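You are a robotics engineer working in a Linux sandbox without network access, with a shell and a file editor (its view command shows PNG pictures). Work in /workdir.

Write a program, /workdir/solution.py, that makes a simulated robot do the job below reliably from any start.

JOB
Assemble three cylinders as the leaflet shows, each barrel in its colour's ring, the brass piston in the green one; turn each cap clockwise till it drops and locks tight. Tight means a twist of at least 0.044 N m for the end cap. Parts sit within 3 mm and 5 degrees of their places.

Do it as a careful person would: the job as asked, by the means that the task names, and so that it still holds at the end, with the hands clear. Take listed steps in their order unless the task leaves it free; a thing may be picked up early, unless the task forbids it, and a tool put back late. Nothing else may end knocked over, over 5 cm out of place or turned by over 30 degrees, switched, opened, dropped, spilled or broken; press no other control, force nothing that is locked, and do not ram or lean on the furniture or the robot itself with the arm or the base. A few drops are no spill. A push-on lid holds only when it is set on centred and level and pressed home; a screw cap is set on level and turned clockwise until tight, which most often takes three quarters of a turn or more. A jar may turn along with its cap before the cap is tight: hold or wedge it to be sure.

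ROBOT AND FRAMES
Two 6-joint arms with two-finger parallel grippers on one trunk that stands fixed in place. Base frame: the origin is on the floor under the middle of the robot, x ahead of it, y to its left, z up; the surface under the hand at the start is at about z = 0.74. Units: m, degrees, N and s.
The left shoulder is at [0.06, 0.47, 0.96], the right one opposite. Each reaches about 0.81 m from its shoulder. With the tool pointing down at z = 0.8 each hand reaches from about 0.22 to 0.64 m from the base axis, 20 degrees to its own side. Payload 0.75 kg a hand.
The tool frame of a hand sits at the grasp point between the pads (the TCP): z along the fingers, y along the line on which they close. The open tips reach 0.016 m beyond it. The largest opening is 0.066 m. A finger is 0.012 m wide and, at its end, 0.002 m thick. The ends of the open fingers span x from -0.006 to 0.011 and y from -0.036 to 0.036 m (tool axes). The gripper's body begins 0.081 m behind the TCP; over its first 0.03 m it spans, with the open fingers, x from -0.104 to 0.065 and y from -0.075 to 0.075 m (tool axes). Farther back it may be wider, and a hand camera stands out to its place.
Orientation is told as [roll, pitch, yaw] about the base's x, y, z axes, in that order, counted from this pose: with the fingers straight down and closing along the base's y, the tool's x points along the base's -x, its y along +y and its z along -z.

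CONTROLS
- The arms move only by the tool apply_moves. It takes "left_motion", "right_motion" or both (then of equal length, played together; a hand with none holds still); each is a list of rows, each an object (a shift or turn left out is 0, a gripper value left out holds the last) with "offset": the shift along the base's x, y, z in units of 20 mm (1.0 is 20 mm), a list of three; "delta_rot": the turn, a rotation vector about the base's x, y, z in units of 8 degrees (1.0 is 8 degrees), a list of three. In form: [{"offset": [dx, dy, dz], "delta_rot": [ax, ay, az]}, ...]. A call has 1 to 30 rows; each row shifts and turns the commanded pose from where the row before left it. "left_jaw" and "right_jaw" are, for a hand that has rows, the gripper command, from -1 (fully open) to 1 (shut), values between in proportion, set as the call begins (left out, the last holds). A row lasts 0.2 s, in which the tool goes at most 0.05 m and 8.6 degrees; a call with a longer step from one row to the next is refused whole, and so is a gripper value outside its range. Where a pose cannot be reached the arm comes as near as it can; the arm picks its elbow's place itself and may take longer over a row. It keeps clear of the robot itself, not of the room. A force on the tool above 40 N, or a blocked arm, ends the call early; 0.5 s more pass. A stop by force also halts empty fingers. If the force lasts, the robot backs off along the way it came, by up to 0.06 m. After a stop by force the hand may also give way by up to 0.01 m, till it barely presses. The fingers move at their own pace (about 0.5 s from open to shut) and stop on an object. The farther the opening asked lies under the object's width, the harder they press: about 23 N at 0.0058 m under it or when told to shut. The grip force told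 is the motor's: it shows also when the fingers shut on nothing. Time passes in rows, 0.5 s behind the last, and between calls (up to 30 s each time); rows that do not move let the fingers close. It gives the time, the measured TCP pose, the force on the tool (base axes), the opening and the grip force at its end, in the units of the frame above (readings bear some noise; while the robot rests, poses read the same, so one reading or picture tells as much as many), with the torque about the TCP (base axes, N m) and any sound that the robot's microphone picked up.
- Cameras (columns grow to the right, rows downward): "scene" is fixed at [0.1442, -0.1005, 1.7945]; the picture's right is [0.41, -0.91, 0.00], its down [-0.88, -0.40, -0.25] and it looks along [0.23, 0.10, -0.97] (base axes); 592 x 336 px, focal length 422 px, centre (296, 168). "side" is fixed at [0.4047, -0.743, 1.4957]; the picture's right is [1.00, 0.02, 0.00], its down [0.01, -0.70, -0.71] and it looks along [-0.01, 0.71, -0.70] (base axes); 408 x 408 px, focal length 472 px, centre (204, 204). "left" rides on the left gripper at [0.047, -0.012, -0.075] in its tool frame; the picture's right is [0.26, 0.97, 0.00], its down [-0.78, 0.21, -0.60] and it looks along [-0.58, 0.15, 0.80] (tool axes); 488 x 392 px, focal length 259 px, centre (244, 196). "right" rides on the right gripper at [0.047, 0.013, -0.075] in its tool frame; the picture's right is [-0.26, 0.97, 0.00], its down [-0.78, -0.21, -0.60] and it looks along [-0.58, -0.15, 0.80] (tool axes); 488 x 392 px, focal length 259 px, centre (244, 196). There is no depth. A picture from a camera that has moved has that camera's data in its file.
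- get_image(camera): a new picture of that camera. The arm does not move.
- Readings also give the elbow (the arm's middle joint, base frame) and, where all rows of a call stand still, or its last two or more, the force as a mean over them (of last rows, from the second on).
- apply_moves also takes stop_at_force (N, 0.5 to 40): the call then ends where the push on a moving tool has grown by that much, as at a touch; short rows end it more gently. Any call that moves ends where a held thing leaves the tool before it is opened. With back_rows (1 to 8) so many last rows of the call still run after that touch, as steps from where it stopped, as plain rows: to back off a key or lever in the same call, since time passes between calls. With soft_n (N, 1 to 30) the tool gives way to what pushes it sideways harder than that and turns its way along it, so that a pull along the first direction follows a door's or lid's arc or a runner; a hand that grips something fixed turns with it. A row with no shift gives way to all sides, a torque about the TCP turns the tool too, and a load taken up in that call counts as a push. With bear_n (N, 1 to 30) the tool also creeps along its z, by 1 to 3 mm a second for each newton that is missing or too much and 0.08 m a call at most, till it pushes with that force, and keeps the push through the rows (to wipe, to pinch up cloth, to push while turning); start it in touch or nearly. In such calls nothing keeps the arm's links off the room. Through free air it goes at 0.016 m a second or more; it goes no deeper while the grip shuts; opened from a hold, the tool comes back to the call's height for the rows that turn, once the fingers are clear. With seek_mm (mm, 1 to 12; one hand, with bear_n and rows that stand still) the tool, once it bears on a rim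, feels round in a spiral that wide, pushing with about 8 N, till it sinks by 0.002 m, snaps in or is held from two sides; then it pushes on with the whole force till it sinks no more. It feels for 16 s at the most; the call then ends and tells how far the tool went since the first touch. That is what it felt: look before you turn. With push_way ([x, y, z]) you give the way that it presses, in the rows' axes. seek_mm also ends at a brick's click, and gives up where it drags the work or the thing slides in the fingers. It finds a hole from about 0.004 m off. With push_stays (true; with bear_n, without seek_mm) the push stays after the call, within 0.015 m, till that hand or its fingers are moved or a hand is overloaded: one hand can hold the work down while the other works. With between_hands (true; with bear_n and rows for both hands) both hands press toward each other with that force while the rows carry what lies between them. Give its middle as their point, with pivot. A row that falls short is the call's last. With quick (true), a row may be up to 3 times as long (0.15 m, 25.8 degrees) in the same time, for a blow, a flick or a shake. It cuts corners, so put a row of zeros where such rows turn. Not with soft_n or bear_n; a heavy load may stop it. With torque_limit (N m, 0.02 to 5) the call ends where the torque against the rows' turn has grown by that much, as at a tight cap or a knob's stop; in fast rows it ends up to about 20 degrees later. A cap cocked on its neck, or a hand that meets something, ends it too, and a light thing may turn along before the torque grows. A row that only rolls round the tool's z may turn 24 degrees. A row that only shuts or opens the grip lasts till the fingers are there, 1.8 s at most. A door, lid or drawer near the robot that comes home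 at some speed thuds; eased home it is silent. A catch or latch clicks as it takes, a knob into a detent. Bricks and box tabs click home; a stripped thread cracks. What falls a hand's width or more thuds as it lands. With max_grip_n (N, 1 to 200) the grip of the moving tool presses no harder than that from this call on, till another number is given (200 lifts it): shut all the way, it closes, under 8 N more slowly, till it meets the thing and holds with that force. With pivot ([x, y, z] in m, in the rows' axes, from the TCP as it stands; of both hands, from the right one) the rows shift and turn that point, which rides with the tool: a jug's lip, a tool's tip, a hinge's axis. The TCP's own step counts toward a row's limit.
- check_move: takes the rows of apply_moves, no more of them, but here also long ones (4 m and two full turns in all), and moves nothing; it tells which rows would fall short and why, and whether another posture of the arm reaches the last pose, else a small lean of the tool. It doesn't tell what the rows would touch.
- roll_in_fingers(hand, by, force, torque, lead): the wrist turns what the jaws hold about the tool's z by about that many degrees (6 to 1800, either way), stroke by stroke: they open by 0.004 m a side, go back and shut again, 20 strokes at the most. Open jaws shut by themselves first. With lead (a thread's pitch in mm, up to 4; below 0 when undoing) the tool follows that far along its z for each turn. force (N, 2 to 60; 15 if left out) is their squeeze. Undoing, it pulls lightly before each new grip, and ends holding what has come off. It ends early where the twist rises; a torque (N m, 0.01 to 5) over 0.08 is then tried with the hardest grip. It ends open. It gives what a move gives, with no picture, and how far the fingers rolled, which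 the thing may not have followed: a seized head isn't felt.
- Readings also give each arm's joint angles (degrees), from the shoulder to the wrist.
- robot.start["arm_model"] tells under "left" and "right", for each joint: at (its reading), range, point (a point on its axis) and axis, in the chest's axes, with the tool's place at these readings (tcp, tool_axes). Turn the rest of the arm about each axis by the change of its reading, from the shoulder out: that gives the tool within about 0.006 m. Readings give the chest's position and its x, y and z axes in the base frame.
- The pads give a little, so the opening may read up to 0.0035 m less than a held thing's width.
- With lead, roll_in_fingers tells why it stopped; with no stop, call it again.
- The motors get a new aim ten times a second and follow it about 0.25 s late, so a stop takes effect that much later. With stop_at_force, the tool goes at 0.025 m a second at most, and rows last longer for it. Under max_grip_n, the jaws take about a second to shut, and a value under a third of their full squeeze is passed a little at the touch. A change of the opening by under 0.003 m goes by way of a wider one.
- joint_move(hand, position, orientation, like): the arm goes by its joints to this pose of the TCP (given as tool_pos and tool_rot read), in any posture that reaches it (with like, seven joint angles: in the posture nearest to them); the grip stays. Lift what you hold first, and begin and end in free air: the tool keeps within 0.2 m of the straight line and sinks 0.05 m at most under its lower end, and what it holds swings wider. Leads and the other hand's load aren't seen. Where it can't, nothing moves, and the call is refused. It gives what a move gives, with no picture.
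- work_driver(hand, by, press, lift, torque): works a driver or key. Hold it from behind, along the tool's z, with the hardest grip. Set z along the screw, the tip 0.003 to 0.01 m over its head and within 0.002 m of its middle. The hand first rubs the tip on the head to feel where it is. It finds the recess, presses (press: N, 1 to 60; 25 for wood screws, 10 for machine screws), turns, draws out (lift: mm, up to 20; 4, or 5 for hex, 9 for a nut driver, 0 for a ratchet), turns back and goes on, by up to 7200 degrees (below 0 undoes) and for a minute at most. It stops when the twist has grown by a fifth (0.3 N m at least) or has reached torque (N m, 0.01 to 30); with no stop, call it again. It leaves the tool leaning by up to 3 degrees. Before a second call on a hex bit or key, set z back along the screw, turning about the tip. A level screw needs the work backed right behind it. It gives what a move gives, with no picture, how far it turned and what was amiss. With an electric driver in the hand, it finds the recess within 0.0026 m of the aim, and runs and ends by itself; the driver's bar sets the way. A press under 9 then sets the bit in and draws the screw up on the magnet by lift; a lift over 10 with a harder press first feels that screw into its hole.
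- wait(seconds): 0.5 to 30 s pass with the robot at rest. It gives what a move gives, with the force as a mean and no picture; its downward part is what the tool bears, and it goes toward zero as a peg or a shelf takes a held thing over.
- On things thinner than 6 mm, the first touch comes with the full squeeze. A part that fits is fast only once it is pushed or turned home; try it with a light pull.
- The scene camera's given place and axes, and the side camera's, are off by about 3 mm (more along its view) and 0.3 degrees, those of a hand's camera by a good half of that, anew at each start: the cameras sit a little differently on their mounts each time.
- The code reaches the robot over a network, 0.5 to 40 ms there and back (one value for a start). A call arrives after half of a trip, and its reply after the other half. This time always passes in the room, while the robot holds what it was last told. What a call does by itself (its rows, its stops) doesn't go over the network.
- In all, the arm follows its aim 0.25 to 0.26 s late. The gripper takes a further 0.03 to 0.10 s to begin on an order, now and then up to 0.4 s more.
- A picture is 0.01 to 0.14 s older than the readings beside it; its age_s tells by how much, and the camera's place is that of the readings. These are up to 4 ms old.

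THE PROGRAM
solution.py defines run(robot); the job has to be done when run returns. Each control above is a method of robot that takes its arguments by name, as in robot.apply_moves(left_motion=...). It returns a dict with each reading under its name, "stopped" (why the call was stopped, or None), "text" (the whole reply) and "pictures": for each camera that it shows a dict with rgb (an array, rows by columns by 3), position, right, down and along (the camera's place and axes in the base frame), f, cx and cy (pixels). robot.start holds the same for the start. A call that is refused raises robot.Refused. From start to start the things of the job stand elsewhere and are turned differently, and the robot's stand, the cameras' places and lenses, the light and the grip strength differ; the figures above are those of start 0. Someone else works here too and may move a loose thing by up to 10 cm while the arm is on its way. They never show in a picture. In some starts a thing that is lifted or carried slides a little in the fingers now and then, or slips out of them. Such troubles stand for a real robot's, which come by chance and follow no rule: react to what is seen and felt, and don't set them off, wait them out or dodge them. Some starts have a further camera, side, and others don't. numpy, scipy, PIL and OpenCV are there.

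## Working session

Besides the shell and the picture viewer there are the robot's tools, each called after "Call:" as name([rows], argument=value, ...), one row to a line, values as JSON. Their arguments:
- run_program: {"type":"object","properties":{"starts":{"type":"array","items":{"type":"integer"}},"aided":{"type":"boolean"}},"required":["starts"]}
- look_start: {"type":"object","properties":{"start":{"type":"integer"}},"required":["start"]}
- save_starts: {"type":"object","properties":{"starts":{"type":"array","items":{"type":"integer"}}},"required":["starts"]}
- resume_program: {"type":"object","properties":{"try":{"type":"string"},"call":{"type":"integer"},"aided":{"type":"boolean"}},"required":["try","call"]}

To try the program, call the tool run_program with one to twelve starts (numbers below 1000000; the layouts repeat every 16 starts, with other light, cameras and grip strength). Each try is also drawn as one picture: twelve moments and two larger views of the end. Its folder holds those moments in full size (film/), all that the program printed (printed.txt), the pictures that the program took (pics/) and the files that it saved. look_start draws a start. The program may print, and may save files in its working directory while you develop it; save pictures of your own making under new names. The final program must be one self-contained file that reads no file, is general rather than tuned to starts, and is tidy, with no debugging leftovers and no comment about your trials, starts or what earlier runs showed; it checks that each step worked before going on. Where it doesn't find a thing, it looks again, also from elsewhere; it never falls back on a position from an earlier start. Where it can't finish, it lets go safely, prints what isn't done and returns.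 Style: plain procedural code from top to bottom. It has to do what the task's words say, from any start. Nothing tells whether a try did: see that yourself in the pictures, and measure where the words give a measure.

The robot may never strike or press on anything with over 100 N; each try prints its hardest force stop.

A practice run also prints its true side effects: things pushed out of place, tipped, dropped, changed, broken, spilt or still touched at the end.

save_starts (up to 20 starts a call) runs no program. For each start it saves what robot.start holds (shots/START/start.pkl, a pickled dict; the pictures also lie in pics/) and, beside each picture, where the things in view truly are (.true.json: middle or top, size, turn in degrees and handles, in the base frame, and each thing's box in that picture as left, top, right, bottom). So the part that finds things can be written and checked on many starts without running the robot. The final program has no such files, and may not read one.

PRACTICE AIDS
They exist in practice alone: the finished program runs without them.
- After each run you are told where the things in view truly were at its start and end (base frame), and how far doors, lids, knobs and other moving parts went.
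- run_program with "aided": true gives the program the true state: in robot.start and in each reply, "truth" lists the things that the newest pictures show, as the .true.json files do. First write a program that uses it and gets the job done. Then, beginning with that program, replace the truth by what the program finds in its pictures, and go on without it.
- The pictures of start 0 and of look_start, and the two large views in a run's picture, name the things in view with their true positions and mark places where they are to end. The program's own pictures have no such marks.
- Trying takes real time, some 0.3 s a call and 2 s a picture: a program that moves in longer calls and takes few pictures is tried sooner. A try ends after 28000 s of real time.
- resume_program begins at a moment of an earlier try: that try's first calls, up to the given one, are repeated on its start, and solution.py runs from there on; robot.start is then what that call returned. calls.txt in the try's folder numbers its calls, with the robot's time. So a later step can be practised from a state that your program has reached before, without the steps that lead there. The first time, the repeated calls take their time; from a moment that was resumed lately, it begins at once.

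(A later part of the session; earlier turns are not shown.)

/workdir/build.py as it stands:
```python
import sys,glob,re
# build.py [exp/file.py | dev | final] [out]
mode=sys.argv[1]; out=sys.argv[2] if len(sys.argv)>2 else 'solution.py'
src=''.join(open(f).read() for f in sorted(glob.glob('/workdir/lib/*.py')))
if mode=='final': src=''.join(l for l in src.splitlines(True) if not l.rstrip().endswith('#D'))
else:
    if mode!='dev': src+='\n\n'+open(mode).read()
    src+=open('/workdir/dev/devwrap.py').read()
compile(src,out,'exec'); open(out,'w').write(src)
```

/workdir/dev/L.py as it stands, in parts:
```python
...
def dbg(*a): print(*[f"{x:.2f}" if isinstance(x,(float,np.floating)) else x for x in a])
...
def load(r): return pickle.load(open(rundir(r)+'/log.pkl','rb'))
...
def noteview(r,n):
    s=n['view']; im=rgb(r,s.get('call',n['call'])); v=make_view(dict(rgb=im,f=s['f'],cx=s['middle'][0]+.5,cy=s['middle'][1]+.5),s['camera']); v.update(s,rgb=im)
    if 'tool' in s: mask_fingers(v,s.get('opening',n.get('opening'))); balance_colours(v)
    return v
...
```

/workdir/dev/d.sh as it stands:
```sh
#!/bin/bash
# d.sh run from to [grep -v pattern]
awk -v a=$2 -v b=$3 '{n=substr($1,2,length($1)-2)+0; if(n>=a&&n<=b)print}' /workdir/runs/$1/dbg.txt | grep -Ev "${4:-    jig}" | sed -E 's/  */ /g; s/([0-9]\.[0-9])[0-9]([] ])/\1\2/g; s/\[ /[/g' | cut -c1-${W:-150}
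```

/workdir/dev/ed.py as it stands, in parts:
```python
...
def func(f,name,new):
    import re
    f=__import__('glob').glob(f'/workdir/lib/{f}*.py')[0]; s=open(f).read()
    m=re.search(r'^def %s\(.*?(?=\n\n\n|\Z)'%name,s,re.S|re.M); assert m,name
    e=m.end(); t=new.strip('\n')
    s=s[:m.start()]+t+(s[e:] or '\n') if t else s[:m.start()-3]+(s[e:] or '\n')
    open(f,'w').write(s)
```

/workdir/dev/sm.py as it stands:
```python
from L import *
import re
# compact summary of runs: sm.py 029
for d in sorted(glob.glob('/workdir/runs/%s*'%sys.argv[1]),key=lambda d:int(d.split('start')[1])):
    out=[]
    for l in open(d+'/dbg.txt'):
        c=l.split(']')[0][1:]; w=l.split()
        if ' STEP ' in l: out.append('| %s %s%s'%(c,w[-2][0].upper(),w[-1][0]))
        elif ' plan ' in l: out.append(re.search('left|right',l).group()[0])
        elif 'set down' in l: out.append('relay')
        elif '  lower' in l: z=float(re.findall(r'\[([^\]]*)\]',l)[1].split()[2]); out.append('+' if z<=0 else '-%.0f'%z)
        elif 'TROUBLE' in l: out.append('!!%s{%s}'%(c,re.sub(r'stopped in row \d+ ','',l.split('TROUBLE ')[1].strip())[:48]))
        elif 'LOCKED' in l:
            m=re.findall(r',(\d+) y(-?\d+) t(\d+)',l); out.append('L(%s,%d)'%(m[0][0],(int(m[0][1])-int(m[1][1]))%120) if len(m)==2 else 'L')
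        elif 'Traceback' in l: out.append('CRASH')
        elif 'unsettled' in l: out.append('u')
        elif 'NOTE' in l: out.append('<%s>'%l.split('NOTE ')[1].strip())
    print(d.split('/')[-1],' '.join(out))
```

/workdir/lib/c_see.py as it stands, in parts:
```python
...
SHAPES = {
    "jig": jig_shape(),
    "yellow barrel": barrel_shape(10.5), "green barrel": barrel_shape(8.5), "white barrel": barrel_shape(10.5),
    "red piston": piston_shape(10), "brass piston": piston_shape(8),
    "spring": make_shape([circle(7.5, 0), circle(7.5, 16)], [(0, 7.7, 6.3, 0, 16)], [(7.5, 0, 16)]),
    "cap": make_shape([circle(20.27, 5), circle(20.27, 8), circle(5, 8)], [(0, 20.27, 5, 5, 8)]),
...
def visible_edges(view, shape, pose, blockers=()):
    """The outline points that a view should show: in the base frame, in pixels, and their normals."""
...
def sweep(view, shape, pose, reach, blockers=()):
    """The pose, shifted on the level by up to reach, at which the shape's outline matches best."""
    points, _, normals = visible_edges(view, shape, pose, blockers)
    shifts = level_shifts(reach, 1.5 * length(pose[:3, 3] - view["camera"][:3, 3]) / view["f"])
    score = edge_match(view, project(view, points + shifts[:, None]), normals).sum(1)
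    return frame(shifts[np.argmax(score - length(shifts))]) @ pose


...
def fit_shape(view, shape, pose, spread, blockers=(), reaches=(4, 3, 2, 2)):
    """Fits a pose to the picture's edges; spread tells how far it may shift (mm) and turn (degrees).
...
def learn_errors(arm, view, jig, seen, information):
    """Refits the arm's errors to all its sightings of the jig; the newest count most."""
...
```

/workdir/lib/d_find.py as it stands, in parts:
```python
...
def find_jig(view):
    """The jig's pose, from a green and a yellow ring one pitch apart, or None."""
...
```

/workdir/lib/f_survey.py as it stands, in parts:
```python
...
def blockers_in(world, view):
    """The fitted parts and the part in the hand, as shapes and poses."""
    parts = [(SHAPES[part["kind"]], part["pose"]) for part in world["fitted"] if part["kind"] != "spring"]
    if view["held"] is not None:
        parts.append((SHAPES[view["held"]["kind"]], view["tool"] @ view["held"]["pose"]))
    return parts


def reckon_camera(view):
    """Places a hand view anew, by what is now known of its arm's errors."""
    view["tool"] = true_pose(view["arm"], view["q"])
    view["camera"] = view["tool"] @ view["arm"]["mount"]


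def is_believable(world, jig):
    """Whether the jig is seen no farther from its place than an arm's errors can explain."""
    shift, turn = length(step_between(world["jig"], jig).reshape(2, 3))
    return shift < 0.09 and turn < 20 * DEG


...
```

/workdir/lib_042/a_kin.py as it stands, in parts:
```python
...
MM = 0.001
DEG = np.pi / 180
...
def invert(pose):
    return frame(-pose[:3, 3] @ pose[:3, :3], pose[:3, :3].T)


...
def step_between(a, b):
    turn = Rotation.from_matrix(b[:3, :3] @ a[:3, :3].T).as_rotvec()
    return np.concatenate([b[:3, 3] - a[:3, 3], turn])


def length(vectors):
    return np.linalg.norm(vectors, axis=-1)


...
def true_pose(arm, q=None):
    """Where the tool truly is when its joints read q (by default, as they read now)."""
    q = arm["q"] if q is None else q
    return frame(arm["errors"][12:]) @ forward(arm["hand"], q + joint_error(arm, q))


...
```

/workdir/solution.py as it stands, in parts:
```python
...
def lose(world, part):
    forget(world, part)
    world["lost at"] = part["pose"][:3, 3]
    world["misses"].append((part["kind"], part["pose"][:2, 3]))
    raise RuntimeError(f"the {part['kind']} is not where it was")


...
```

```bash
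cd /workdir && dev/e <<'EOF'
func('f','sight_jig','''
def sight_jig(world, view):
    """Gives the jig's pose as a hand view shows it, or None, and learns the arm's errors from it.

    While those are known only roughly, the jig is sought more widely and must match better.
    """
    reckon_camera(view)
    arm, blockers, shape = view["arm"], blockers_in(world, view), SHAPES["jig"]
    rough = len(arm["sightings"]) < 5
    guesses = [world["jig"]] if arm["sightings"] else []
    found = find_jig(view) if rough else None
    if found is not None and is_believable(world, found):
        guesses.append(found)
    guesses = [sweep(view, shape, guess, 8 * MM if rough else 4 * MM, blockers) for guess in guesses
               if len(visible_edges(view, shape, guess, blockers)[0]) >= (300 if rough else 120)]
    if not guesses:
        return None
    spread, reaches = ((20, 20, 20, 5, 5, 5), (6, 4, 3, 2, 2)) if rough else ((4, 4, 4, 1.5, 1.5, 1.5), (3, 3, 2, 2))
    seen, share, information = max((fit_shape(view, shape, guess, spread, blockers, reaches) for guess in guesses),
                                   key=lambda fit: fit[1])
    dbg("    jig", arm["hand"], share, step_between(world["jig"], seen) / np.repeat([MM, DEG], 3))  #D
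    if share < (0.68 if rough else 0.55):
        return None
    learn_errors(arm, view, world["jig"], seen, information)
    seen = invert(view["tool"]) @ seen
    reckon_camera(view)
    return view["tool"] @ seen
''')
EOF
cd dev && cat > t64.py <<'EOF'
from L import *
import L
# replays the survey's calibration on logged pictures
S=[]
L.dbg=lambda *a:S.append(a[2])
for d in sorted(sum([glob.glob('/workdir/runs/%s*'%a) for a in sys.argv[1:]],[])):
    r=d.split('/')[-1]; D=load(r); m=[n for n in D['notes'] if n['tag']=='mat'][0]
    w=dict(jig=m['jig'],fitted=[]); arms={}; V=[]; S.clear()
    for n in D['notes']:
        if n['tag']=='survey':
            v=noteview(r,n); h=D['log'][v['call']-1][1]['camera']
            a=arms.setdefault(h,dict(hand=h,errors=np.zeros(15),sightings=[],mount=invert(v['tool'])@v['camera']))
            v.update(arm=a,held=None); V.append(v)
    s=''.join('.' if sight_jig(w,v) is None else v['arm']['hand'][0] for v in V[:6]+V)
    worst=max(length(step_between(true_pose(a,q),p)[3:])/DEG for a in arms.values() for q,p,_ in a['sightings'])
    print(r[9:],'l%d r%d'%(s.count('l'),s.count('r')),'%.2f %.1f'%(min(x for x in S if x>=.68),worst),*['(%.2f)'%x for x in S if x<.68],end=' | ')
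EOF
python3 t64.py 035 037 040 041 044
```

```text
1 l8 r7 0.76 1.4 | 12 l7 r8 0.83 0.8 (0.63) | 13 l8 r8 0.85 1.1 | 6 l8 r8 0.89 1.2 | 32 l8 r8 0.89 0.8 | 33 l8 r7 0.82 0.8 | 34 l8 r8 0.82 1.3 | 35 l8 r8 0.81 0.8 | 36 l8 r8 0.73 1.1 | 37 l8 r8 0.86 1.1 | 38 l8 r8 0.84 1.8 | 39 l6 r8 0.87 1.5 | 40 l8 r8 0.88 1.1 | 41 l8 r8 0.82 1.0 | 42 l6 r8 0.84 2.1 (0.58) (0.57) | 43 l6 r6 0.82 0.9 (0.53) (0.54) | 44 l8 r8 0.85 0.8 | 45 l8 r8 0.86 1.0 | 46 l8 r8 0.87 1.0 | 47 l8 r8 0.89 1.0 | 48 l8 r8 0.88 1.4 | 49 l8 r6 0.84 1.6 | 50 l8 r8 0.79 1.1 | 51 l8 r8 0.86 0.6 | 52 l8 r8 0.85 0.9 | 53 l8 r8 0.81 1.3 | 54 l8 r8 0.84 1.2 | 55 l6 r8 0.81 1.4 | 56 l8 r8 0.81 0.9 | 57 l7 r8 0.89 0.6 (0.59) | 58 l8 r7 0.81 2.1 | 59 l6 r6 0.80 0.8 (0.54) (0.55) | 60 l8 r8 0.87 0.8 | 61 l8 r8 0.80 1.7 | 62 l8 r8 0.85 0.9 | 63 l8 r8 0.83 1.2 | 64 l8 r8 0.85 0.9 | 65 l8 r8 0.80 2.1 | 67 l8 r8 0.82 0.5 | 71 l6 r8 0.84 1.8 | 11013 l8 r4 0.85 0.9 | 
```

```bash
cd /workdir && python3 build.py final && python3 dev/lint.py | grep -v '^\[' ; cp solution.py solution_045.py; cp -r lib lib_045; python3 build.py dev
```

```text
(no output)
```

Call:
run_program(starts=[11013,20008,21001,22010,23003,24005,25012,26000,27009,28002,29011,30006], aided=true)

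```text
start 11013: the program ran to its end; ended at 1031 s after 718 calls; force stops 0; side effects: none; picture: runs/045_start11013/film.png
truly, at the start (base frame, m): wide-bore barrel middle [0.343, 0.224, 0.752], turned -179.0 degrees; large piston middle [0.312, 0.042, 0.751], turned -76.0 degrees; coil spring middle [0.258, 0.035, 0.748], turned -170.0 degrees; narrow-bore barrel middle [0.268, -0.063, 0.752], turned 143.0 degrees; small piston middle [0.349, -0.025, 0.751], turned 125.0 degrees; coil spring middle [0.247, -0.256, 0.748], turned 125.0 degrees; wide-bore barrel middle [0.288, 0.156, 0.752], turned 125.0 degrees; large piston middle [0.467, 0.199, 0.751], turned -134.0 degrees; coil spring middle [0.296, -0.28, 0.748], turned -106.0 degrees; end cap middle [0.377, -0.173, 0.764], turned -101.0 degrees; end cap middle [0.366, -0.23, 0.764], turned -66.0 degrees; end cap middle [0.355, -0.287, 0.764], turned -31.0 degrees; cap stand middle [0.366, -0.23, 0.752], turned -101.0 degrees; small parts tray middle [0.47, -0.225, 0.744], turned -90.0 degrees; leaflet middle [0.703, 0.005, 0.873], turned -94.0 degrees; red tape gun middle [0.409, 0.519, 0.769], turned 10.0 degrees
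truly, at the end (base frame, m): wide-bore barrel middle [0.421, 0.1, 0.766], turned 90.0 degrees; large piston middle [0.42, -0.06, 0.767], turned 147.0 degrees; coil spring middle [0.422, 0.101, 0.769], turned 87.0 degrees; narrow-bore barrel middle [0.42, 0.02, 0.766], turned 139.0 degrees; small piston middle [0.42, 0.02, 0.767], turned 0.0 degrees; coil spring middle [0.42, 0.02, 0.769], turned -104.0 degrees; wide-bore barrel middle [0.419, -0.06, 0.766], turned 129.0 degrees; large piston middle [0.42, 0.1, 0.767], turned 62.0 degrees; coil spring middle [0.421, -0.059, 0.769], turned 48.0 degrees; end cap middle [0.421, 0.1, 0.779], turned -148.0 degrees; end cap middle [0.419, -0.06, 0.779], turned 128.0 degrees; end cap middle [0.42, 0.02, 0.779], turned 20.0 degrees; red tape gun middle [0.409, 0.519, 0.769], turned 10.0 degrees; black lead middle [0.328, -0.475, 0.743]; black plug middle [0.455, -0.451, 0.746], turned -90.0 degrees; black plug middle [0.455, -0.499, 0.746], turned -90.0 degrees
calls 718 real 615 cpu 63

start 20008: the program ran to its end; ended at 903 s after 677 calls; force stops 0; side effects: none; picture: runs/045_start20008/film.png
truly, at the start (base frame, m): wide-bore barrel middle [0.428, 0.194, 0.752], turned -62.0 degrees; large piston middle [0.569, -0.061, 0.751], turned -128.0 degrees; coil spring middle [0.371, -0.024, 0.748], turned -176.0 degrees; narrow-bore barrel middle [0.382, 0.034, 0.752], turned 59.0 degrees; small piston middle [0.589, -0.159, 0.751], turned 53.0 degrees; coil spring middle [0.501, -0.172, 0.748], turned -50.0 degrees; wide-bore barrel middle [0.409, -0.087, 0.752], turned 164.0 degrees; large piston middle [0.54, -0.162, 0.751], turned 165.0 degrees; coil spring middle [0.438, -0.326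, 0.748], turned -55.0 degrees; end cap middle [0.311, -0.188, 0.764], turned -69.0 degrees; end cap middle [0.332, -0.242, 0.764], turned -34.0 degrees; end cap middle [0.352, -0.297, 0.764], turned 1.0 degrees; cap stand middle [0.332, -0.242, 0.752], turned -69.0 degrees; small parts tray middle [0.52, -0.275, 0.744], turned -90.0 degrees
truly, at the end (base frame, m): wide-bore barrel middle [0.47, 0.05, 0.766], turned -87.0 degrees; large piston middle [0.47, 0.051, 0.767], turned 106.0 degrees; coil spring middle [0.469, 0.049, 0.769], turned 73.0 degrees; narrow-bore barrel middle [0.47, -0.03, 0.766], turned -82.0 degrees; small piston middle [0.47, -0.03, 0.767], turned -83.0 degrees; coil spring middle [0.47, -0.112, 0.769], turned -173.0 degrees; wide-bore barrel middle [0.47, -0.11, 0.766], turned 1.0 degrees; large piston middle [0.469, -0.11, 0.767], turned 42.0 degrees; coil spring middle [0.47, -0.03, 0.769], turned -47.0 degrees; end cap middle [0.47, 0.05, 0.779], turned -87.0 degrees; end cap middle [0.47, -0.11, 0.779], turned 121.0 degrees; end cap middle [0.47, -0.03, 0.779], turned -81.0 degrees; red tape gun middle [0.459, 0.469, 0.769], turned 10.0 degrees; black lead middle [0.378, -0.525, 0.743]; black plug middle [0.505, -0.501, 0.746], turned -90.0 degrees; black plug middle [0.505, -0.549, 0.746], turned -90.0 degrees
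truly, parts that move: brown carton back bottom flap turns from 90 (shut) to 0 (open) degrees: 0 at the start, 0 to 0 on the way, 0 at the end; brown carton right bottom flap turns from 90 (shut) to 0 (open) degrees: -0 at the start, -0 to -0 on the way, -0 at the end
calls 677 real 569 cpu 57

start 21001: the program ran to its end; ended at 943 s after 682 calls; force stops 0; side effects: none; picture: runs/045_start21001/film.png
truly, at the start (base frame, m): wide-bore barrel middle [0.598, 0.338, 0.752], turned -121.0 degrees; large piston middle [0.293, -0.039, 0.751], turned -56.0 degrees; coil spring middle [0.392, -0.13, 0.748], turned 160.0 degrees; narrow-bore barrel middle [0.36, -0.017, 0.752], turned -39.0 degrees; small piston middle [0.566, -0.073, 0.751], turned -62.0 degrees; coil spring middle [0.54, -0.029, 0.748], turned -175.0 degrees; wide-bore barrel middle [0.381, 0.094, 0.752], turned -7.0 degrees; large piston middle [0.449, -0.17, 0.754], turned -148.0 degrees; coil spring middle [0.59, -0.147, 0.748], turned 107.0 degrees; end cap middle [0.364, -0.19, 0.764], turned -114.0 degrees; end cap middle [0.341, -0.243, 0.764], turned -79.0 degrees; end cap middle [0.318, -0.297, 0.764], turned -44.0 degrees; cap stand middle [0.341, -0.243, 0.752], turned -114.0 degrees; small parts tray middle [0.52, -0.275, 0.744], turned -90.0 degrees; red tape gun middle [0.459, 0.469, 0.769], turned 10.0 degrees; leaflet middle [0.731, -0.134, 0.873], turned -95.0 degrees
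truly, at the end (base frame, m): wide-bore barrel middle [0.47, 0.05, 0.766], turned 76.0 degrees; large piston middle [0.47, 0.051, 0.767], turned -175.0 degrees; coil spring middle [0.469, 0.05, 0.769], turned 154.0 degrees; narrow-bore barrel middle [0.47, -0.03, 0.766], turned -117.0 degrees; small piston middle [0.469, -0.03, 0.767], turned -121.0 degrees; coil spring middle [0.47, -0.11, 0.769], turned 63.0 degrees; wide-bore barrel middle [0.47, -0.11, 0.766], turned -149.0 degrees; large piston middle [0.47, -0.11, 0.767], turned 121.0 degrees; coil spring middle [0.469, -0.031, 0.769], turned 39.0 degrees; end cap middle [0.47, -0.11, 0.779], turned 83.0 degrees; end cap middle [0.47, 0.05, 0.779], turned -41.0 degrees; end cap middle [0.47, -0.03, 0.779], turned 5.0 degrees; red tape gun middle [0.459, 0.469, 0.769], turned 10.0 degrees; black lead middle [0.378, -0.525, 0.743]; black plug middle [0.505, -0.501, 0.746], turned -90.0 degrees; black plug middle [0.505, -0.549, 0.746], turned -90.0 degrees
truly, parts that move: brown carton right wall turns from 90 (shut) to 0 (open) degrees: 2 at the start, 2 to 2 on the way, 2 at the end; brown carton right bottom flap turns from 90 (shut) to 0 (open) degrees: -0 at the start, -0 to -0 on the way, -0 at the end; brown carton back bottom flap turns from 90 (shut) to 0 (open) degrees: 0 at the start, 0 to 0 on the way, 0 at the end; brown carton back wall turns from 90 (shut) to 0 (open) degrees: 178 at the start, 178 to 178 on the way, 178 at the end
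calls 682 real 584 cpu 61

start 22010: the program ran to its end; ended at 950 s after 701 calls; force stops 0; side effects: none; picture: runs/045_start22010/film.png
truly, at the start (base frame, m): wide-bore barrel middle [0.537, 0.061, 0.752], turned 130.0 degrees; large piston middle [0.415, -0.14, 0.751], turned 113.0 degrees; coil spring middle [0.589, -0.24, 0.748], turned 28.0 degrees; narrow-bore barrel middle [0.372, 0.158, 0.752], turned -29.0 degrees; small piston middle [0.327, -0.111, 0.751], turned -144.0 degrees; coil spring middle [0.691, -0.235, 0.748], turned 41.0 degrees; wide-bore barrel middle [0.316, -0.06, 0.752], turned -8.0 degrees; large piston middle [0.517, -0.162, 0.751], turned -164.0 degrees; coil spring middle [0.545, -0.082, 0.748], turned 59.0 degrees; end cap middle [0.364, -0.197, 0.764], turned -110.0 degrees; end cap middle [0.344, -0.251, 0.764], turned -75.0 degrees; end cap middle [0.324, -0.306, 0.764], turned -40.0 degrees; cap stand middle [0.344, -0.251, 0.752], turned -110.0 degrees; small parts tray middle [0.52, -0.275, 0.744], turned -90.0 degrees; red tape gun middle [0.459, 0.469, 0.769], turned 10.0 degrees; leaflet middle [0.73, 0.042, 0.873], turned -87.0 degrees
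truly, at the end (base frame, m): wide-bore barrel middle [0.47, 0.05, 0.766], turned -17.0 degrees; large piston middle [0.47, -0.109, 0.767], turned -15.0 degrees; coil spring middle [0.47, -0.03, 0.769], turned -83.0 degrees; narrow-bore barrel middle [0.47, -0.03, 0.766], turned 49.0 degrees; small piston middle [0.471, -0.03, 0.767], turned 175.0 degrees; coil spring middle [0.469, -0.11, 0.769], turned -49.0 degrees; wide-bore barrel middle [0.47, -0.11, 0.766], turned -82.0 degrees; large piston middle [0.47, 0.05, 0.767], turned 122.0 degrees; coil spring middle [0.47, 0.05, 0.769], turned -57.0 degrees; end cap middle [0.47, -0.11, 0.779], turned 41.0 degrees; end cap middle [0.47, -0.03, 0.779], turned -72.0 degrees; end cap middle [0.47, 0.05, 0.779], turned -127.0 degrees; red tape gun middle [0.459, 0.469, 0.769], turned 10.0 degrees; black lead middle [0.378, -0.525, 0.743]; black plug middle [0.505, -0.501, 0.746], turned -90.0 degrees; black plug middle [0.505, -0.549, 0.746], turned -90.0 degrees
truly, parts that move: brown carton right wall turns from 90 (shut) to 0 (open) degrees: 2 at the start, 2 to 2 on the way, 2 at the end; brown carton right bottom flap turns from 90 (shut) to 0 (open) degrees: -0 at the start, -0 to -0 on the way, -0 at the end
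calls 701 real 582 cpu 59

start 23003: the program ran to its end; ended at 1048 s after 746 calls; force stops 0; side effects: none; picture: runs/045_start23003/film.png
truly, at the start (base frame, m): wide-bore barrel middle [0.601, 0.026, 0.752], turned -43.0 degrees; large piston middle [0.364, 0.081, 0.751], turned -100.0 degrees; coil spring middle [0.479, -0.068, 0.748], turned -14.0 degrees; narrow-bore barrel middle [0.433, 0.115, 0.752], turned 66.0 degrees; small piston middle [0.68, -0.235, 0.751], turned 164.0 degrees; coil spring middle [0.584, 0.095, 0.748], turned -136.0 degrees; wide-bore barrel middle [0.598, 0.235, 0.752], turned -15.0 degrees; large piston middle [0.408, -0.043, 0.751], turned -13.0 degrees; coil spring middle [0.597, -0.042, 0.748], turned -123.0 degrees; end cap middle [0.426, -0.104, 0.764], turned -91.0 degrees; end cap middle [0.424, -0.162, 0.764], turned -56.0 degrees; end cap middle [0.423, -0.22, 0.764], turned -21.0 degrees; cap stand middle [0.424, -0.162, 0.752], turned -91.0 degrees; small parts tray middle [0.57, -0.175, 0.744], turned -90.0 degrees; black lead middle [0.428, -0.425, 0.743]; black plug middle [0.555, -0.401, 0.746], turned -90.0 degrees
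truly, at the end (base frame, m): wide-bore barrel middle [0.52, 0.15, 0.766], turned -96.0 degrees; coil spring middle [0.52, 0.069, 0.769], turned -70.0 degrees; narrow-bore barrel middle [0.52, 0.07, 0.766], turned 38.0 degrees; small piston middle [0.521, 0.069, 0.767], turned 93.0 degrees; wide-bore barrel middle [0.52, -0.01, 0.766], turned -86.0 degrees; large piston middle [0.52, -0.009, 0.767], turned -52.0 degrees; coil spring middle [0.52, -0.01, 0.769], turned -177.0 degrees; end cap middle [0.52, 0.15, 0.779], turned 152.0 degrees; end cap middle [0.52, -0.01, 0.779], turned -85.0 degrees; end cap middle [0.52, 0.07, 0.779], turned -74.0 degrees; black lead middle [0.428, -0.425, 0.743]; blue lead middle [0.429, -0.575, 0.743]; black plug middle [0.555, -0.449, 0.746], turned -90.0 degrees; black plug middle [0.555, -0.401, 0.746], turned -90.0 degrees; red tape gun middle [0.509, 0.569, 0.769], turned 10.0 degrees; blue plug middle [0.555, -0.551, 0.746], turned -90.0 degrees
calls 746 real 602 cpu 61

start 24005: the program ran to its end; ended at 964 s after 697 calls; force stops 0; side effects: none; picture: runs/045_start24005/film.png
truly, at the start (base frame, m): wide-bore barrel middle [0.343, 0.224, 0.752], turned -179.0 degrees; large piston middle [0.312, 0.042, 0.751], turned -76.0 degrees; narrow-bore barrel middle [0.268, -0.063, 0.752], turned 143.0 degrees; small piston middle [0.349, -0.025, 0.751], turned 125.0 degrees; wide-bore barrel middle [0.288, 0.156, 0.752], turned 125.0 degrees; large piston middle [0.467, 0.199, 0.751], turned -134.0 degrees; end cap middle [0.377, -0.173, 0.764], turned -101.0 degrees; end cap middle [0.366, -0.23, 0.764], turned -66.0 degrees; end cap middle [0.355, -0.287, 0.764], turned -31.0 degrees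; cap stand middle [0.366, -0.23, 0.752], turned -101.0 degrees; small parts tray middle [0.47, -0.225, 0.744], turned -90.0 degrees; leaflet middle [0.703, 0.005, 0.873], turned -94.0 degrees; black plug middle [0.455, -0.451, 0.746], turned -90.0 degrees; black lead middle [0.328, -0.475, 0.743]; black plug middle [0.455, -0.499, 0.746], turned -90.0 degrees; red tape gun middle [0.409, 0.519, 0.769], turned 10.0 degrees
truly, at the end (base frame, m): wide-bore barrel middle [0.42, 0.1, 0.766], turned 96.0 degrees; large piston middle [0.42, -0.06, 0.767], turned 142.0 degrees; coil spring middle [0.419, 0.101, 0.769], turned 89.0 degrees; narrow-bore barrel middle [0.42, 0.02, 0.766], turned 116.0 degrees; small piston middle [0.42, 0.021, 0.767], turned -12.0 degrees; wide-bore barrel middle [0.42, -0.06, 0.766], turned 139.0 degrees; large piston middle [0.42, 0.1, 0.767], turned 74.0 degrees; coil spring middle [0.42, -0.061, 0.769], turned 62.0 degrees; end cap middle [0.42, 0.1, 0.779], turned -140.0 degrees; end cap middle [0.42, 0.02, 0.779], turned -117.0 degrees; end cap middle [0.42, -0.06, 0.779], turned 138.0 degrees; red tape gun middle [0.409, 0.519, 0.769], turned 10.0 degrees; black lead middle [0.328, -0.475, 0.743]; black plug middle [0.455, -0.451, 0.746], turned -90.0 degrees; black plug middle [0.455, -0.499, 0.746], turned -90.0 degrees; blue plug middle [0.455, -0.601, 0.746], turned -90.0 degrees
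truly, parts that move: brown carton right wall turns from 90 (shut) to 0 (open) degrees: 2 at the start, 2 to 2 on the way, 2 at the end
calls 697 real 595 cpu 61

start 25012: the program ran to its end; ended at 955 s after 673 calls; force stops 0; side effects: none; picture: runs/045_start25012/film.png
truly, at the start (base frame, m): wide-bore barrel middle [0.533, -0.058, 0.752], turned 108.0 degrees; large piston middle [0.415, 0.05, 0.751], turned 60.0 degrees; coil spring middle [0.514, -0.135, 0.748], turned -40.0 degrees; narrow-bore barrel middle [0.38, 0.294, 0.752], turned -123.0 degrees; small piston middle [0.336, -0.002, 0.751], turned 100.0 degrees; coil spring middle [0.594, -0.172, 0.75], turned 30.0 degrees; wide-bore barrel middle [0.387, 0.206, 0.752], turned -31.0 degrees; large piston middle [0.419, -0.099, 0.751], turned 39.0 degrees; coil spring middle [0.293, -0.125, 0.748], turned -6.0 degrees; end cap middle [0.388, -0.167, 0.764], turned -76.0 degrees; end cap middle [0.403, -0.223, 0.764], turned -41.0 degrees; end cap middle [0.417, -0.279, 0.764], turned -6.0 degrees; cap stand middle [0.403, -0.223, 0.752], turned -76.0 degrees; small parts tray middle [0.528, -0.239, 0.744], turned -95.0 degrees; red tape gun middle [0.459, 0.519, 0.769], turned 10.0 degrees; black lead middle [0.378, -0.475, 0.743]
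truly, at the end (base frame, m): wide-bore barrel middle [0.47, 0.1, 0.766], turned 15.0 degrees; large piston middle [0.471, 0.1, 0.767], turned -80.0 degrees; coil spring middle [0.469, -0.062, 0.769], turned -155.0 degrees; narrow-bore barrel middle [0.47, 0.02, 0.766], turned -138.0 degrees; small piston middle [0.47, 0.021, 0.767], turned -21.0 degrees; coil spring middle [0.47, 0.021, 0.769], turned -55.0 degrees; wide-bore barrel middle [0.469, -0.06, 0.766], turned -44.0 degrees; large piston middle [0.469, -0.061, 0.767], turned -82.0 degrees; coil spring middle [0.471, 0.101, 0.769], turned -118.0 degrees; end cap middle [0.47, 0.02, 0.779], turned -136.0 degrees; end cap middle [0.469, -0.06, 0.779], turned -42.0 degrees; end cap middle [0.47, 0.1, 0.779], turned 136.0 degrees; black lead middle [0.378, -0.475, 0.743]; red tape gun middle [0.459, 0.519, 0.769], turned 10.0 degrees; black plug middle [0.505, -0.451, 0.746], turned -90.0 degrees; black plug middle [0.505, -0.499, 0.746], turned -90.0 degrees
truly, parts that move: brown carton right wall turns from 90 (shut) to 0 (open) degrees: 2 at the start, 2 to 2 on the way, 2 at the end
calls 673 real 591 cpu 62

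start 26000: the program ran to its end; ended at 905 s after 648 calls; force stops 0; side effects: none; picture: runs/045_start26000/film.png
truly, at the start (base frame, m): wide-bore barrel middle [0.414, 0.263, 0.752], turned 66.0 degrees; large piston middle [0.331, -0.089, 0.751], turned -131.0 degrees; coil spring middle [0.522, -0.215, 0.748], turned 28.0 degrees; narrow-bore barrel middle [0.373, 0.155, 0.752], turned 6.0 degrees; small piston middle [0.389, -0.115, 0.751], turned -68.0 degrees; coil spring middle [0.65, -0.359, 0.748], turned 99.0 degrees; wide-bore barrel middle [0.388, 0.06, 0.752], turned 67.0 degrees; large piston middle [0.544, -0.128, 0.751], turned 85.0 degrees; coil spring middle [0.563, -0.186, 0.748], turned -47.0 degrees; end cap middle [0.398, -0.223, 0.764], turned -102.0 degrees; end cap middle [0.386, -0.28, 0.764], turned -67.0 degrees; end cap middle [0.374, -0.337, 0.764], turned -32.0 degrees; cap stand middle [0.386, -0.28, 0.752], turned -102.0 degrees; red tape gun middle [0.459, 0.419, 0.769], turned 10.0 degrees; small parts tray middle [0.52, -0.325, 0.744], turned -90.0 degrees; leaflet middle [0.735, -0.088, 0.873], turned -92.0 degrees
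truly, at the end (base frame, m): wide-bore barrel middle [0.47, 0.0, 0.766], turned 81.0 degrees; large piston middle [0.47, 0.0, 0.767], turned 8.0 degrees; coil spring middle [0.471, -0.08, 0.769], turned -87.0 degrees; narrow-bore barrel middle [0.47, -0.08, 0.766], turned -10.0 degrees; small piston middle [0.47, -0.079, 0.767], turned 96.0 degrees; wide-bore barrel middle [0.469, -0.16, 0.766], turned -85.0 degrees; large piston middle [0.47, -0.16, 0.767], turned -36.0 degrees; end cap middle [0.47, -0.08, 0.779], turned 115.0 degrees; end cap middle [0.47, 0.0, 0.779], turned -46.0 degrees; end cap middle [0.469, -0.16, 0.779], turned 157.0 degrees; red tape gun middle [0.459, 0.419, 0.769], turned 10.0 degrees; black lead middle [0.378, -0.575, 0.743]; cap stand middle [0.384, -0.281, 0.752], turned -102.0 degrees; black plug middle [0.505, -0.551, 0.746], turned -90.0 degrees; small parts tray middle [0.52, -0.325, 0.744], turned -90.0 degrees; black plug middle [0.505, -0.599, 0.746], turned -90.0 degrees
truly, parts that move: brown carton right bottom flap turns from 90 (shut) to 0 (open) degrees: -0 at the start, -0 to -0 on the way, -0 at the end; brown carton right wall turns from 90 (shut) to 0 (open) degrees: 2 at the start, 2 to 2 on the way, 2 at the end; brown carton back bottom flap turns from 90 (shut) to 0 (open) degrees: 0 at the start, 0 to 0 on the way, 0 at the end; brown carton back wall turns from 90 (shut) to 0 (open) degrees: 178 at the start, 178 to 178 on the way, 178 at the end; brown carton back top flap turns from 90 (shut) to 0 (open) degrees: 0 at the start, 0 to 0 on the way, 0 at the end
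calls 648 real 587 cpu 63

start 27009: the program ran to its end; ended at 1206 s after 892 calls; force stops 0; side effects: none; picture: runs/045_start27009/film.png
truly, at the start (base frame, m): wide-bore barrel middle [0.451, -0.089, 0.752], turned -165.0 degrees; large piston middle [0.382, -0.148, 0.751], turned 88.0 degrees; coil spring middle [0.585, 0.034, 0.748], turned -6.0 degrees; narrow-bore barrel middle [0.381, 0.039, 0.752], turned -120.0 degrees; small piston middle [0.734, -0.235, 0.751], turned 76.0 degrees; coil spring middle [0.5, -0.217, 0.75], turned -150.0 degrees; wide-bore barrel middle [0.42, 0.206, 0.752], turned 21.0 degrees; large piston middle [0.439, 0.032, 0.751], turned 10.0 degrees; coil spring middle [0.363, -0.276, 0.748], turned -123.0 degrees; end cap middle [0.433, -0.232, 0.764], turned -91.0 degrees; end cap middle [0.432, -0.29, 0.764], turned -56.0 degrees; end cap middle [0.431, -0.348, 0.764], turned -21.0 degrees; cap stand middle [0.432, -0.29, 0.752], turned -91.0 degrees; small parts tray middle [0.57, -0.325, 0.744], turned -90.0 degrees; red tape gun middle [0.509, 0.419, 0.769], turned 10.0 degrees
truly, at the end (base frame, m): wide-bore barrel middle [0.52, 0.0, 0.766], turned 156.0 degrees; large piston middle [0.52, -0.16, 0.767], turned -11.0 degrees; narrow-bore barrel middle [0.52, -0.08, 0.766], turned 87.0 degrees; small piston middle [0.52, -0.08, 0.767], turned -89.0 degrees; coil spring middle [0.519, -0.08, 0.769], turned 71.0 degrees; wide-bore barrel middle [0.52, -0.16, 0.766], turned 109.0 degrees; large piston middle [0.52, -0.001, 0.767], turned -75.0 degrees; coil spring middle [0.519, -0.002, 0.769], turned -2.0 degrees; end cap middle [0.52, 0.0, 0.779], turned -82.0 degrees; end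 cap middle [0.52, -0.08, 0.779], turned -33.0 degrees; end cap middle [0.52, -0.16, 0.779], turned -131.0 degrees; red tape gun middle [0.509, 0.419, 0.769], turned 10.0 degrees; cap stand middle [0.43, -0.29, 0.752], turned -91.0 degrees; black lead middle [0.428, -0.575, 0.743]; black plug middle [0.555, -0.551, 0.746], turned -90.0 degrees; brown carton back bottom flap middle [0.409, 0.685, 0.751], turned to 0.0 degrees (shut 90.0, open 0.0)
truly, parts that move: brown carton back bottom flap turns from 90 (shut) to 0 (open) degrees: 0 at the start, 0 to 0 on the way, 0 at the end; brown carton right wall turns from 90 (shut) to 0 (open) degrees: 2 at the start, 2 to 2 on the way, 2 at the end; brown carton right bottom flap turns from 90 (shut) to 0 (open) degrees: -0 at the start, -0 to -0 on the way, -0 at the end
calls 892 real 707 cpu 73

start 28002: the program ran to its end; ended at 978 s after 685 calls; force stops 0; side effects: none; picture: runs/045_start28002/film.png
truly, at the start (base frame, m): wide-bore barrel middle [0.375, 0.156, 0.752], turned 2.0 degrees; large piston middle [0.595, -0.12, 0.751], turned -62.0 degrees; coil spring middle [0.59, -0.005, 0.748], turned 91.0 degrees; narrow-bore barrel middle [0.383, -0.021, 0.752], turned 120.0 degrees; small piston middle [0.563, -0.043, 0.751], turned 163.0 degrees; coil spring middle [0.645, -0.236, 0.748], turned 140.0 degrees; wide-bore barrel middle [0.536, 0.131, 0.752], turned 111.0 degrees; large piston middle [0.591, 0.092, 0.751], turned -151.0 degrees; coil spring middle [0.325, -0.093, 0.748], turned 35.0 degrees; end cap middle [0.43, -0.177, 0.764], turned -96.0 degrees; end cap middle [0.424, -0.235, 0.764], turned -61.0 degrees; end cap middle [0.419, -0.293, 0.764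], turned -26.0 degrees; cap stand middle [0.424, -0.235, 0.752], turned -96.0 degrees; small parts tray middle [0.52, -0.225, 0.744], turned -90.0 degrees; red tape gun middle [0.459, 0.519, 0.769], turned 10.0 degrees; leaflet middle [0.766, 0.086, 0.873], turned -82.0 degrees
truly, at the end (base frame, m): wide-bore barrel middle [0.47, 0.1, 0.766], turned -52.0 degrees; large piston middle [0.47, -0.059, 0.767], turned -178.0 degrees; coil spring middle [0.47, 0.02, 0.769], turned 20.0 degrees; narrow-bore barrel middle [0.47, 0.02, 0.766], turned 41.0 degrees; small piston middle [0.471, 0.02, 0.767], turned 95.0 degrees; coil spring middle [0.472, 0.1, 0.769], turned 5.0 degrees; wide-bore barrel middle [0.47, -0.06, 0.766], turned -66.0 degrees; large piston middle [0.471, 0.101, 0.767], turned 57.0 degrees; coil spring middle [0.471, -0.061, 0.769], turned 175.0 degrees; end cap middle [0.47, -0.06, 0.779], turned 53.0 degrees; end cap middle [0.47, 0.1, 0.779], turned 70.0 degrees; end cap middle [0.47, 0.02, 0.779], turned -75.0 degrees; black lead middle [0.378, -0.475, 0.743]; red tape gun middle [0.459, 0.519, 0.769], turned 10.0 degrees; black plug middle [0.505, -0.451, 0.746], turned -90.0 degrees; black plug middle [0.505, -0.499, 0.746], turned -90.0 degrees
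truly, parts that move: brown carton right bottom flap turns from 90 (shut) to 0 (open) degrees: -0 at the start, -0 to -0 on the way, -0 at the end; brown carton right wall turns from 90 (shut) to 0 (open) degrees: 2 at the start, 2 to 2 on the way, 2 at the end
calls 685 real 591 cpu 64

start 29011: the program ran to its end; ended at 937 s after 702 calls; force stops 0; side effects: none; picture: runs/045_start29011/film.png
truly, at the start (base frame, m): wide-bore barrel middle [0.271, 0.23, 0.752], turned -122.0 degrees; large piston middle [0.285, -0.163, 0.751], turned 89.0 degrees; narrow-bore barrel middle [0.358, 0.161, 0.752], turned -130.0 degrees; small piston middle [0.653, -0.324, 0.751], turned -165.0 degrees; coil spring middle [0.469, -0.134, 0.748], turned 21.0 degrees; wide-bore barrel middle [0.512, -0.033, 0.752], turned 161.0 degrees; large piston middle [0.234, -0.198, 0.751], turned 130.0 degrees; coil spring middle [0.504, -0.228, 0.748], turned 5.0 degrees; end cap middle [0.315, -0.223, 0.764], turned -76.0 degrees; end cap middle [0.329, -0.279, 0.764], turned -41.0 degrees; end cap middle [0.342, -0.335, 0.764], turned -6.0 degrees; cap stand middle [0.329, -0.279, 0.752], turned -76.0 degrees; small parts tray middle [0.47, -0.325, 0.744], turned -90.0 degrees; red tape gun middle [0.409, 0.419, 0.769], turned 10.0 degrees; leaflet middle [0.706, -0.033, 0.873], turned -92.0 degrees; black plug middle [0.455, -0.551, 0.746], turned -90.0 degrees
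truly, at the end (base frame, m): wide-bore barrel middle [0.42, -0.001, 0.766], turned 9.0 degrees; large piston middle [0.419, -0.001, 0.767], turned 46.0 degrees; coil spring middle [0.42, -0.079, 0.769], turned 126.0 degrees; narrow-bore barrel middle [0.42, -0.08, 0.766], turned -76.0 degrees; coil spring middle [0.419, -0.159, 0.769], turned -106.0 degrees; wide-bore barrel middle [0.419, -0.16, 0.766], turned 3.0 degrees; large piston middle [0.419, -0.16, 0.767], turned 13.0 degrees; end cap middle [0.419, -0.16, 0.779], turned 125.0 degrees; end cap middle [0.42, -0.001, 0.779], turned 7.0 degrees; end cap middle [0.42, -0.08, 0.779], turned 166.0 degrees; red tape gun middle [0.409, 0.419, 0.769], turned 10.0 degrees; black plug middle [0.455, -0.551, 0.746], turned -90.0 degrees; black lead middle [0.328, -0.575, 0.743]; small parts tray middle [0.47, -0.325, 0.744], turned -90.0 degrees; cap stand middle [0.328, -0.28, 0.752], turned -77.0 degrees; black plug middle [0.455, -0.599, 0.746], turned -90.0 degrees
truly, parts that move: brown carton right wall turns from 90 (shut) to 0 (open) degrees: 2 at the start, 2 to 2 on the way, 2 at the end; brown carton right top flap turns from 90 (shut) to 0 (open) degrees: -0 at the start, -0 to -0 on the way, -0 at the end; brown carton right bottom flap turns from 90 (shut) to 0 (open) degrees: -0 at the start, -0 to -0 on the way, -0 at the end; brown carton back wall turns from 90 (shut) to 0 (open) degrees: 178 at the start, 178 to 178 on the way, 178 at the end
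calls 702 real 581 cpu 61

start 30006: the program ran to its end; ended at 897 s after 659 calls; force stops 0; side effects: none; picture: runs/045_start30006/film.png
truly, at the start (base frame, m): wide-bore barrel middle [0.586, -0.059, 0.752], turned 178.0 degrees; large piston middle [0.525, -0.108, 0.751], turned 75.0 degrees; coil spring middle [0.41, 0.045, 0.748], turned 141.0 degrees; narrow-bore barrel middle [0.308, -0.072, 0.752], turned -87.0 degrees; small piston middle [0.387, -0.297, 0.751], turned 52.0 degrees; coil spring middle [0.419, -0.175, 0.748], turned 9.0 degrees; wide-bore barrel middle [0.351, 0.045, 0.752], turned -71.0 degrees; large piston middle [0.723, -0.351, 0.751], turned -25.0 degrees; coil spring middle [0.419, -0.212, 0.748], turned 40.0 degrees; end cap middle [0.324, -0.173, 0.764], turned -101.0 degrees; end cap middle [0.313, -0.23, 0.764], turned -66.0 degrees; end cap middle [0.302, -0.287, 0.764], turned -31.0 degrees; cap stand middle [0.313, -0.23, 0.752], turned -101.0 degrees; small parts tray middle [0.52, -0.325, 0.744], turned -90.0 degrees; black lead middle [0.378, -0.575, 0.743]; black plug middle [0.505, -0.551, 0.746], turned -90.0 degrees
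truly, at the end (base frame, m): wide-bore barrel middle [0.47, 0.0, 0.766], turned 74.0 degrees; large piston middle [0.471, 0.0, 0.767], turned -51.0 degrees; narrow-bore barrel middle [0.47, -0.079, 0.766], turned 43.0 degrees; small piston middle [0.47, -0.079, 0.767], turned -112.0 degrees; wide-bore barrel middle [0.469, -0.16, 0.766], turned 122.0 degrees; large piston middle [0.469, -0.16, 0.767], turned -118.0 degrees; end cap middle [0.47, -0.079, 0.779], turned 31.0 degrees; end cap middle [0.469, -0.16, 0.779], turned 122.0 degrees; end cap middle [0.47, 0.0, 0.779], turned -47.0 degrees; red tape gun middle [0.459, 0.419, 0.769], turned 10.0 degrees; black lead middle [0.378, -0.575, 0.743]; black plug middle [0.505, -0.551, 0.746], turned -90.0 degrees; small parts tray middle [0.52, -0.325, 0.744], turned -90.0 degrees; cap stand middle [0.311, -0.232, 0.752], turned -101.0 degrees; black plug middle [0.505, -0.599, 0.746], turned -90.0 degrees; brown carton back bottom flap middle [0.359, 0.685, 0.751], turned to 0.0 degrees (shut 90.0, open 0.0)
truly, parts that move: brown carton right wall turns from 90 (shut) to 0 (open) degrees: 2 at the start, 2 to 2 on the way, 2 at the end; brown carton right bottom flap turns from 90 (shut) to 0 (open) degrees: -0 at the start, -0 to -0 on the way, -0 at the end; brown carton back bottom flap turns from 90 (shut) to 0 (open) degrees: 0 at the start, 0 to 0 on the way, 0 at the end; brown carton back wall turns from 90 (shut) to 0 (open) degrees: 178 at the start, 178 to 178 on the way, 178 at the end; brown carton back top flap turns from 90 (shut) to 0 (open) degrees: 0 at the start, 0 to 0 on the way, 0 at the end
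calls 659 real 560 cpu 58
```

```bash
cd /workdir && cp solution_045.py solution.py; cd dev && python3 sm.py 045 | sed -E 's/\| [0-9]+ [BPS][ygw] [lr] (u )?\+ (u )?//g; s/ is not where it was/ gone/g' | cut -c10-420
```

```text
11013 | 233 Pw r -8 + | 404 Cy r -2 <n39> <n39> L(779,2) | 527 Cg r -2 <n39> <n39> L(779,1) | 638 Cw r -3 L(779,119)
20008 | 393 Cy r -1 L(779,0) | 484 Cg r -2 L(779,1) | 567 Cw r -3 <n39> L(779,0)
21001 | 235 Pw r u !!261{the fingers have missed the red piston} | 409 Cy r -2 L(779,3) | 498 Cg r -3 <n39> L(779,2) | 593 Cw r -2 <n39> L(779,112)
22010 | 419 Cy r -2 L(779,10) | 504 Cg r -2 L(779,119) | 595 Cw r -3 <n39> L(779,3)
23003 | 311 Sg r relay -5 | 418 Cy l -1 L(779,8) | 506 Cg r -2 <n39> L(779,8) | 619 Cw r -2 <n39> u L(779,1)
24005 | 396 Cy r -1 L(779,4) | 492 Cg r -1 u L(779,7) | 596 Cw r -2 <n39> L(779,119)
25012 | 403 Cy r -2 <n39> L(779,1) | 498 Cg r -2 L(779,2) | 585 Cw r -2 L(779,2)
26000 | 351 Sw r !!354{the spring gone} | 393 Cy r -2 L(779,113) | 476 Cg r -1 L(779,5) | 557 Cw r -3 <n39> L(779,2)
27009 | 116 Bw l relay -8 | 215 Pg r relay -7 | 281 Pw r -8 -7 -8 -8 !!398{the piston does not go in} relay -6 | 479 Sg r -0 | 529 Sw l !!532{the spring gone} | 535 Sw l relay -8 | 597 Cy r -1 L(779,2) | 691 Cg r -2 <n39> <n39> L(779,0) | 796 Cw r + <n40> L(779,0)
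28002 | 278 Sy l !!282{the spring gone} | 368 Sw r !!370{the spring gone} <wall> | 412 Cy r -1 L(779,2) | 508 Cg r -2 L(779,4) | 594 Cw r -1 L(779,119)
29011 | 153 Py r -8 + | 414 Cy r -2 -1 L(779,118) | 520 Cg r -0 L(779,2) | 606 Cw r -2 <n39> L(779,2)
30006 | 233 Pw r !!235{the red piston gone} | 393 Cy r -2 <n39> L(779,119) | 483 Cg r + L(779,108) | 572 Cw r -2 L(779,0)
```

```bash
cd /workdir/dev && cat > t65.py <<'EOF'
from L import *
# last true height and tilt of each part in each ring
want={'barrel':.766,'piston':.767,'spring':.769,'cap':.779}
for d in sorted(sum([glob.glob('/workdir/runs/%s*'%a) for a in sys.argv[1:]],[])):
    r=d.split('/')[-1]; D=load(r); jig=[n for n in D['notes'] if n['tag']=='mat'][0]['jig'][:2,3]
    c=np.array([round((jig[0]-.02)/.05)*.05+.02,round((jig[1]-.02)/.05)*.05+.02]); last={}
    for l in D['log']:
        for t in ([] if isinstance(l[2],str) else l[2].get('truth',[])):
            for dy in (.08,0,-.08):
                o=length(t['centre'][:2]-c-(0,dy))
                if t['name'].split()[-1] in want and o<.02: last[dy,t['name'].split()[-1]]=(o,t['centre'][2],t['tilt'])
    bad=[(k,v) for k,v in last.items() if abs(v[1]-want[k[1]])>1e-4 or v[2]>1 or v[0]>.0026]
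    print(r[9:],len(last),'%.1f'%(1000*max(v[0] for v in last.values())),bad or '',end=' | ')
EOF
python3 t65.py 045; echo; W=125 ./d.sh 045_start27009 281 440 'jig|slides|unsettled|gap|at grip|closed'; W=125 ./d.sh 045_start21001 235 285 'jig|slides|gap|axis'
```

```text
11013 12 2.2  | 20008 12 2.0  | 21001 12 1.4  | 22010 12 1.0  | 23003 12 2.2  | 24005 12 1.4  | 25012 12 2.2  | 26000 12 2.2  | 27009 12 2.2  | 28002 12 2.0  | 29011 12 2.2  | 30006 12 1.0  | 
[281] inner brass piston True 0.4 0.0 T<piston 520,-81,767 y46 t0>
[281] STEP red piston white
[281] plan red piston [370.9 -158.9 740. ] right tilt -20.0 yaw 50.0 cost 0.0 True
[283] examine red piston 0.8 [2.7 0.8 0. ] lean 0.1 T<piston 382,-148,751 y88 t0>
[285] examine red piston 0.8 [0.3 0. 0. ] lean 0.2 T<piston 382,-148,751 y88 t0>
[296] held 0.4 [-0.9 -0.0 -0. -0. 0.3 -0. ] lean 1.6 T<piston 380,-150,777 y89 t1>
[299] held 0.4 [-1.1 -0.0 0. -0. 0.5 -0. ] lean 12.2 T<piston 520,-161,810 y125 t13>
[299] axis 0.7 [-0.0 -1.1 -1.3]
[301] held 0.5 [-1.1 -0.1 -0. -0. 0.1 -0. ] lean 12.0 T<piston 518,-163,797 y125 t13>
[301] axis 0.7 [-1.8 -0.7 -0.0]
[323] lower 22 [-4.0 -2.9 7.6] 13 T<piston 514,-165,789 y126 t11>
[325] held 0.6 [-1.2 -0.1 -0. -0. 0.0 -0. ] lean 11.3 T<piston 516,-165,792 y125 t12>
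[325] axis 0.8 [0.0 0.7 0.6]
[350] lower 23 [-3.4 -3.2 7.3] 13 T<piston 514,-165,789 y125 t11>
[352] held 0.6 [-1.1 -0.1 -0. -0. 0.0 -0. ] lean 11.1 T<piston 515,-164,793 y125 t12>
[352] axis 0.8 [-0.1 -0.5 -0.2]
[374] lower 21 [-4.5 -4.0 7.6] 10 T<piston 513,-167,789 y125 t10>
[376] held 0.7 [-1.2 -0.0 -0. -0. -0.0 -0. ] lean 11.5 T<piston 515,-165,793 y125 t12>
[376] axis 0.7 [-0.1 -0.0 -0.3]
[397] lower 19 [-4.4 -3.0 8.1] 13 T<piston 513,-165,789 y126 t11>
[398] TROUBLE the piston does not go in
[398] set down [368. -104. 740.]
[400] held 0.6 [-0.8 -0.1 -0. -0. 0.7 -0. ] lean 1.1 T<piston 373,-94,770 y121 t0>
[405] lower 4 [-1.3 -1.0 5.7] 1 T<piston 372,-95,751 y122 t1>
[408] STEP red piston white
[408] plan red piston [363.9 -104.7 740. ] right tilt -20.0 yaw 80.0 cost 0.0 True
[410] examine red piston 0.8 [0.5 -0.2 0. ] lean 0.2 T<piston 372,-95,751 y122 t0>
[412] examine red piston 0.7 [-0.0 -0.2 0. ] lean 0.3 T<piston 372,-95,751 y122 t0>
[422] held 0.5 [-0.5 -0.0 -0. -0. 1.1 -0. ] lean 2.4 T<piston 371,-97,777 y121 t1>
[425] held 0.5 [-0.6 -0.0 -0. -0. 1.4 -0. ] lean 11.5 T<piston 519,-163,808 y126 t13>
[425] axis 0.8 [-0.8 -0.8 -0.2]
[427] held 0.7 [-0.7 -0.0 -0. -0. -1.3 -0. ] lean 13.8 T<piston 518,-163,799 y126 t14>
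[427] axis 0.8 [0.0 0.1 0.3]
[437] lower 8 [-2.0 -1.5 -0.4] 0 T<piston 517,-163,782 y127 t11>
[235] inner brass piston True 0.4 0.0 T<piston 470,-31,767 y-52 t0>
[235] STEP red piston white
[241] examine red piston 0.5 [-3.2 0.7 0. ] lean 0.0 T<piston 449,-170,754 y-148 t19>
[241] plan red piston [450. -174.3 740. ] right tilt -20.0 yaw 90.0 cost 0.0 True
[243] examine red piston 0.5 [-0.1 -0.7 0. ] lean 0.0 T<piston 449,-170,754 y-148 t19>
[245] examine red piston 0.4 [0.2 -0.2 0. ] lean 0.2 T<piston 449,-170,754 y-148 t19>
[260] unsettled [-2.1 -1.7 -8.0 -0.1 0.4 0.3]
[260] at grip [8.0 -0.9 -2.7 0.1 -1.0 0.9]
[261] closed 0.20
[261] TROUBLE the fingers have missed the red piston
[264] STEP red piston white
[264] plan red piston [450.1 -175.2 740.0] right tilt -20.0 yaw 90.0 cost 0.0 True
[266] examine red piston 0.6 [5.7 -15.1 0. ] lean 5.8 T<piston 457,-188,753 y-122 t16>
[268] examine red piston 0.5 [0.1 -0.0 0. ] lean 5.9 T<piston 457,-188,753 y-122 t16>
[275] at grip [-0.2 -0.0 -1.1 0.0 -0.0 0.8 ]
[276] closed 6.70
[278] held 0.6 [-0.0 -0.0 -0. 0. 0.3 0. ] lean 0.7 T<piston 454,-189,781 y-118 t16>
[281] held 0.7 [-0.3 -0.0 0. 0. -2.3 -0. ] lean 13.9 T<piston 467,-112,809 y-106 t15>
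[283] held 0.7 [-0.3 0.0 -0. -0. 2.0 0. ] lean 9.8 T<piston 468,-114,798 y-107 t13>
```

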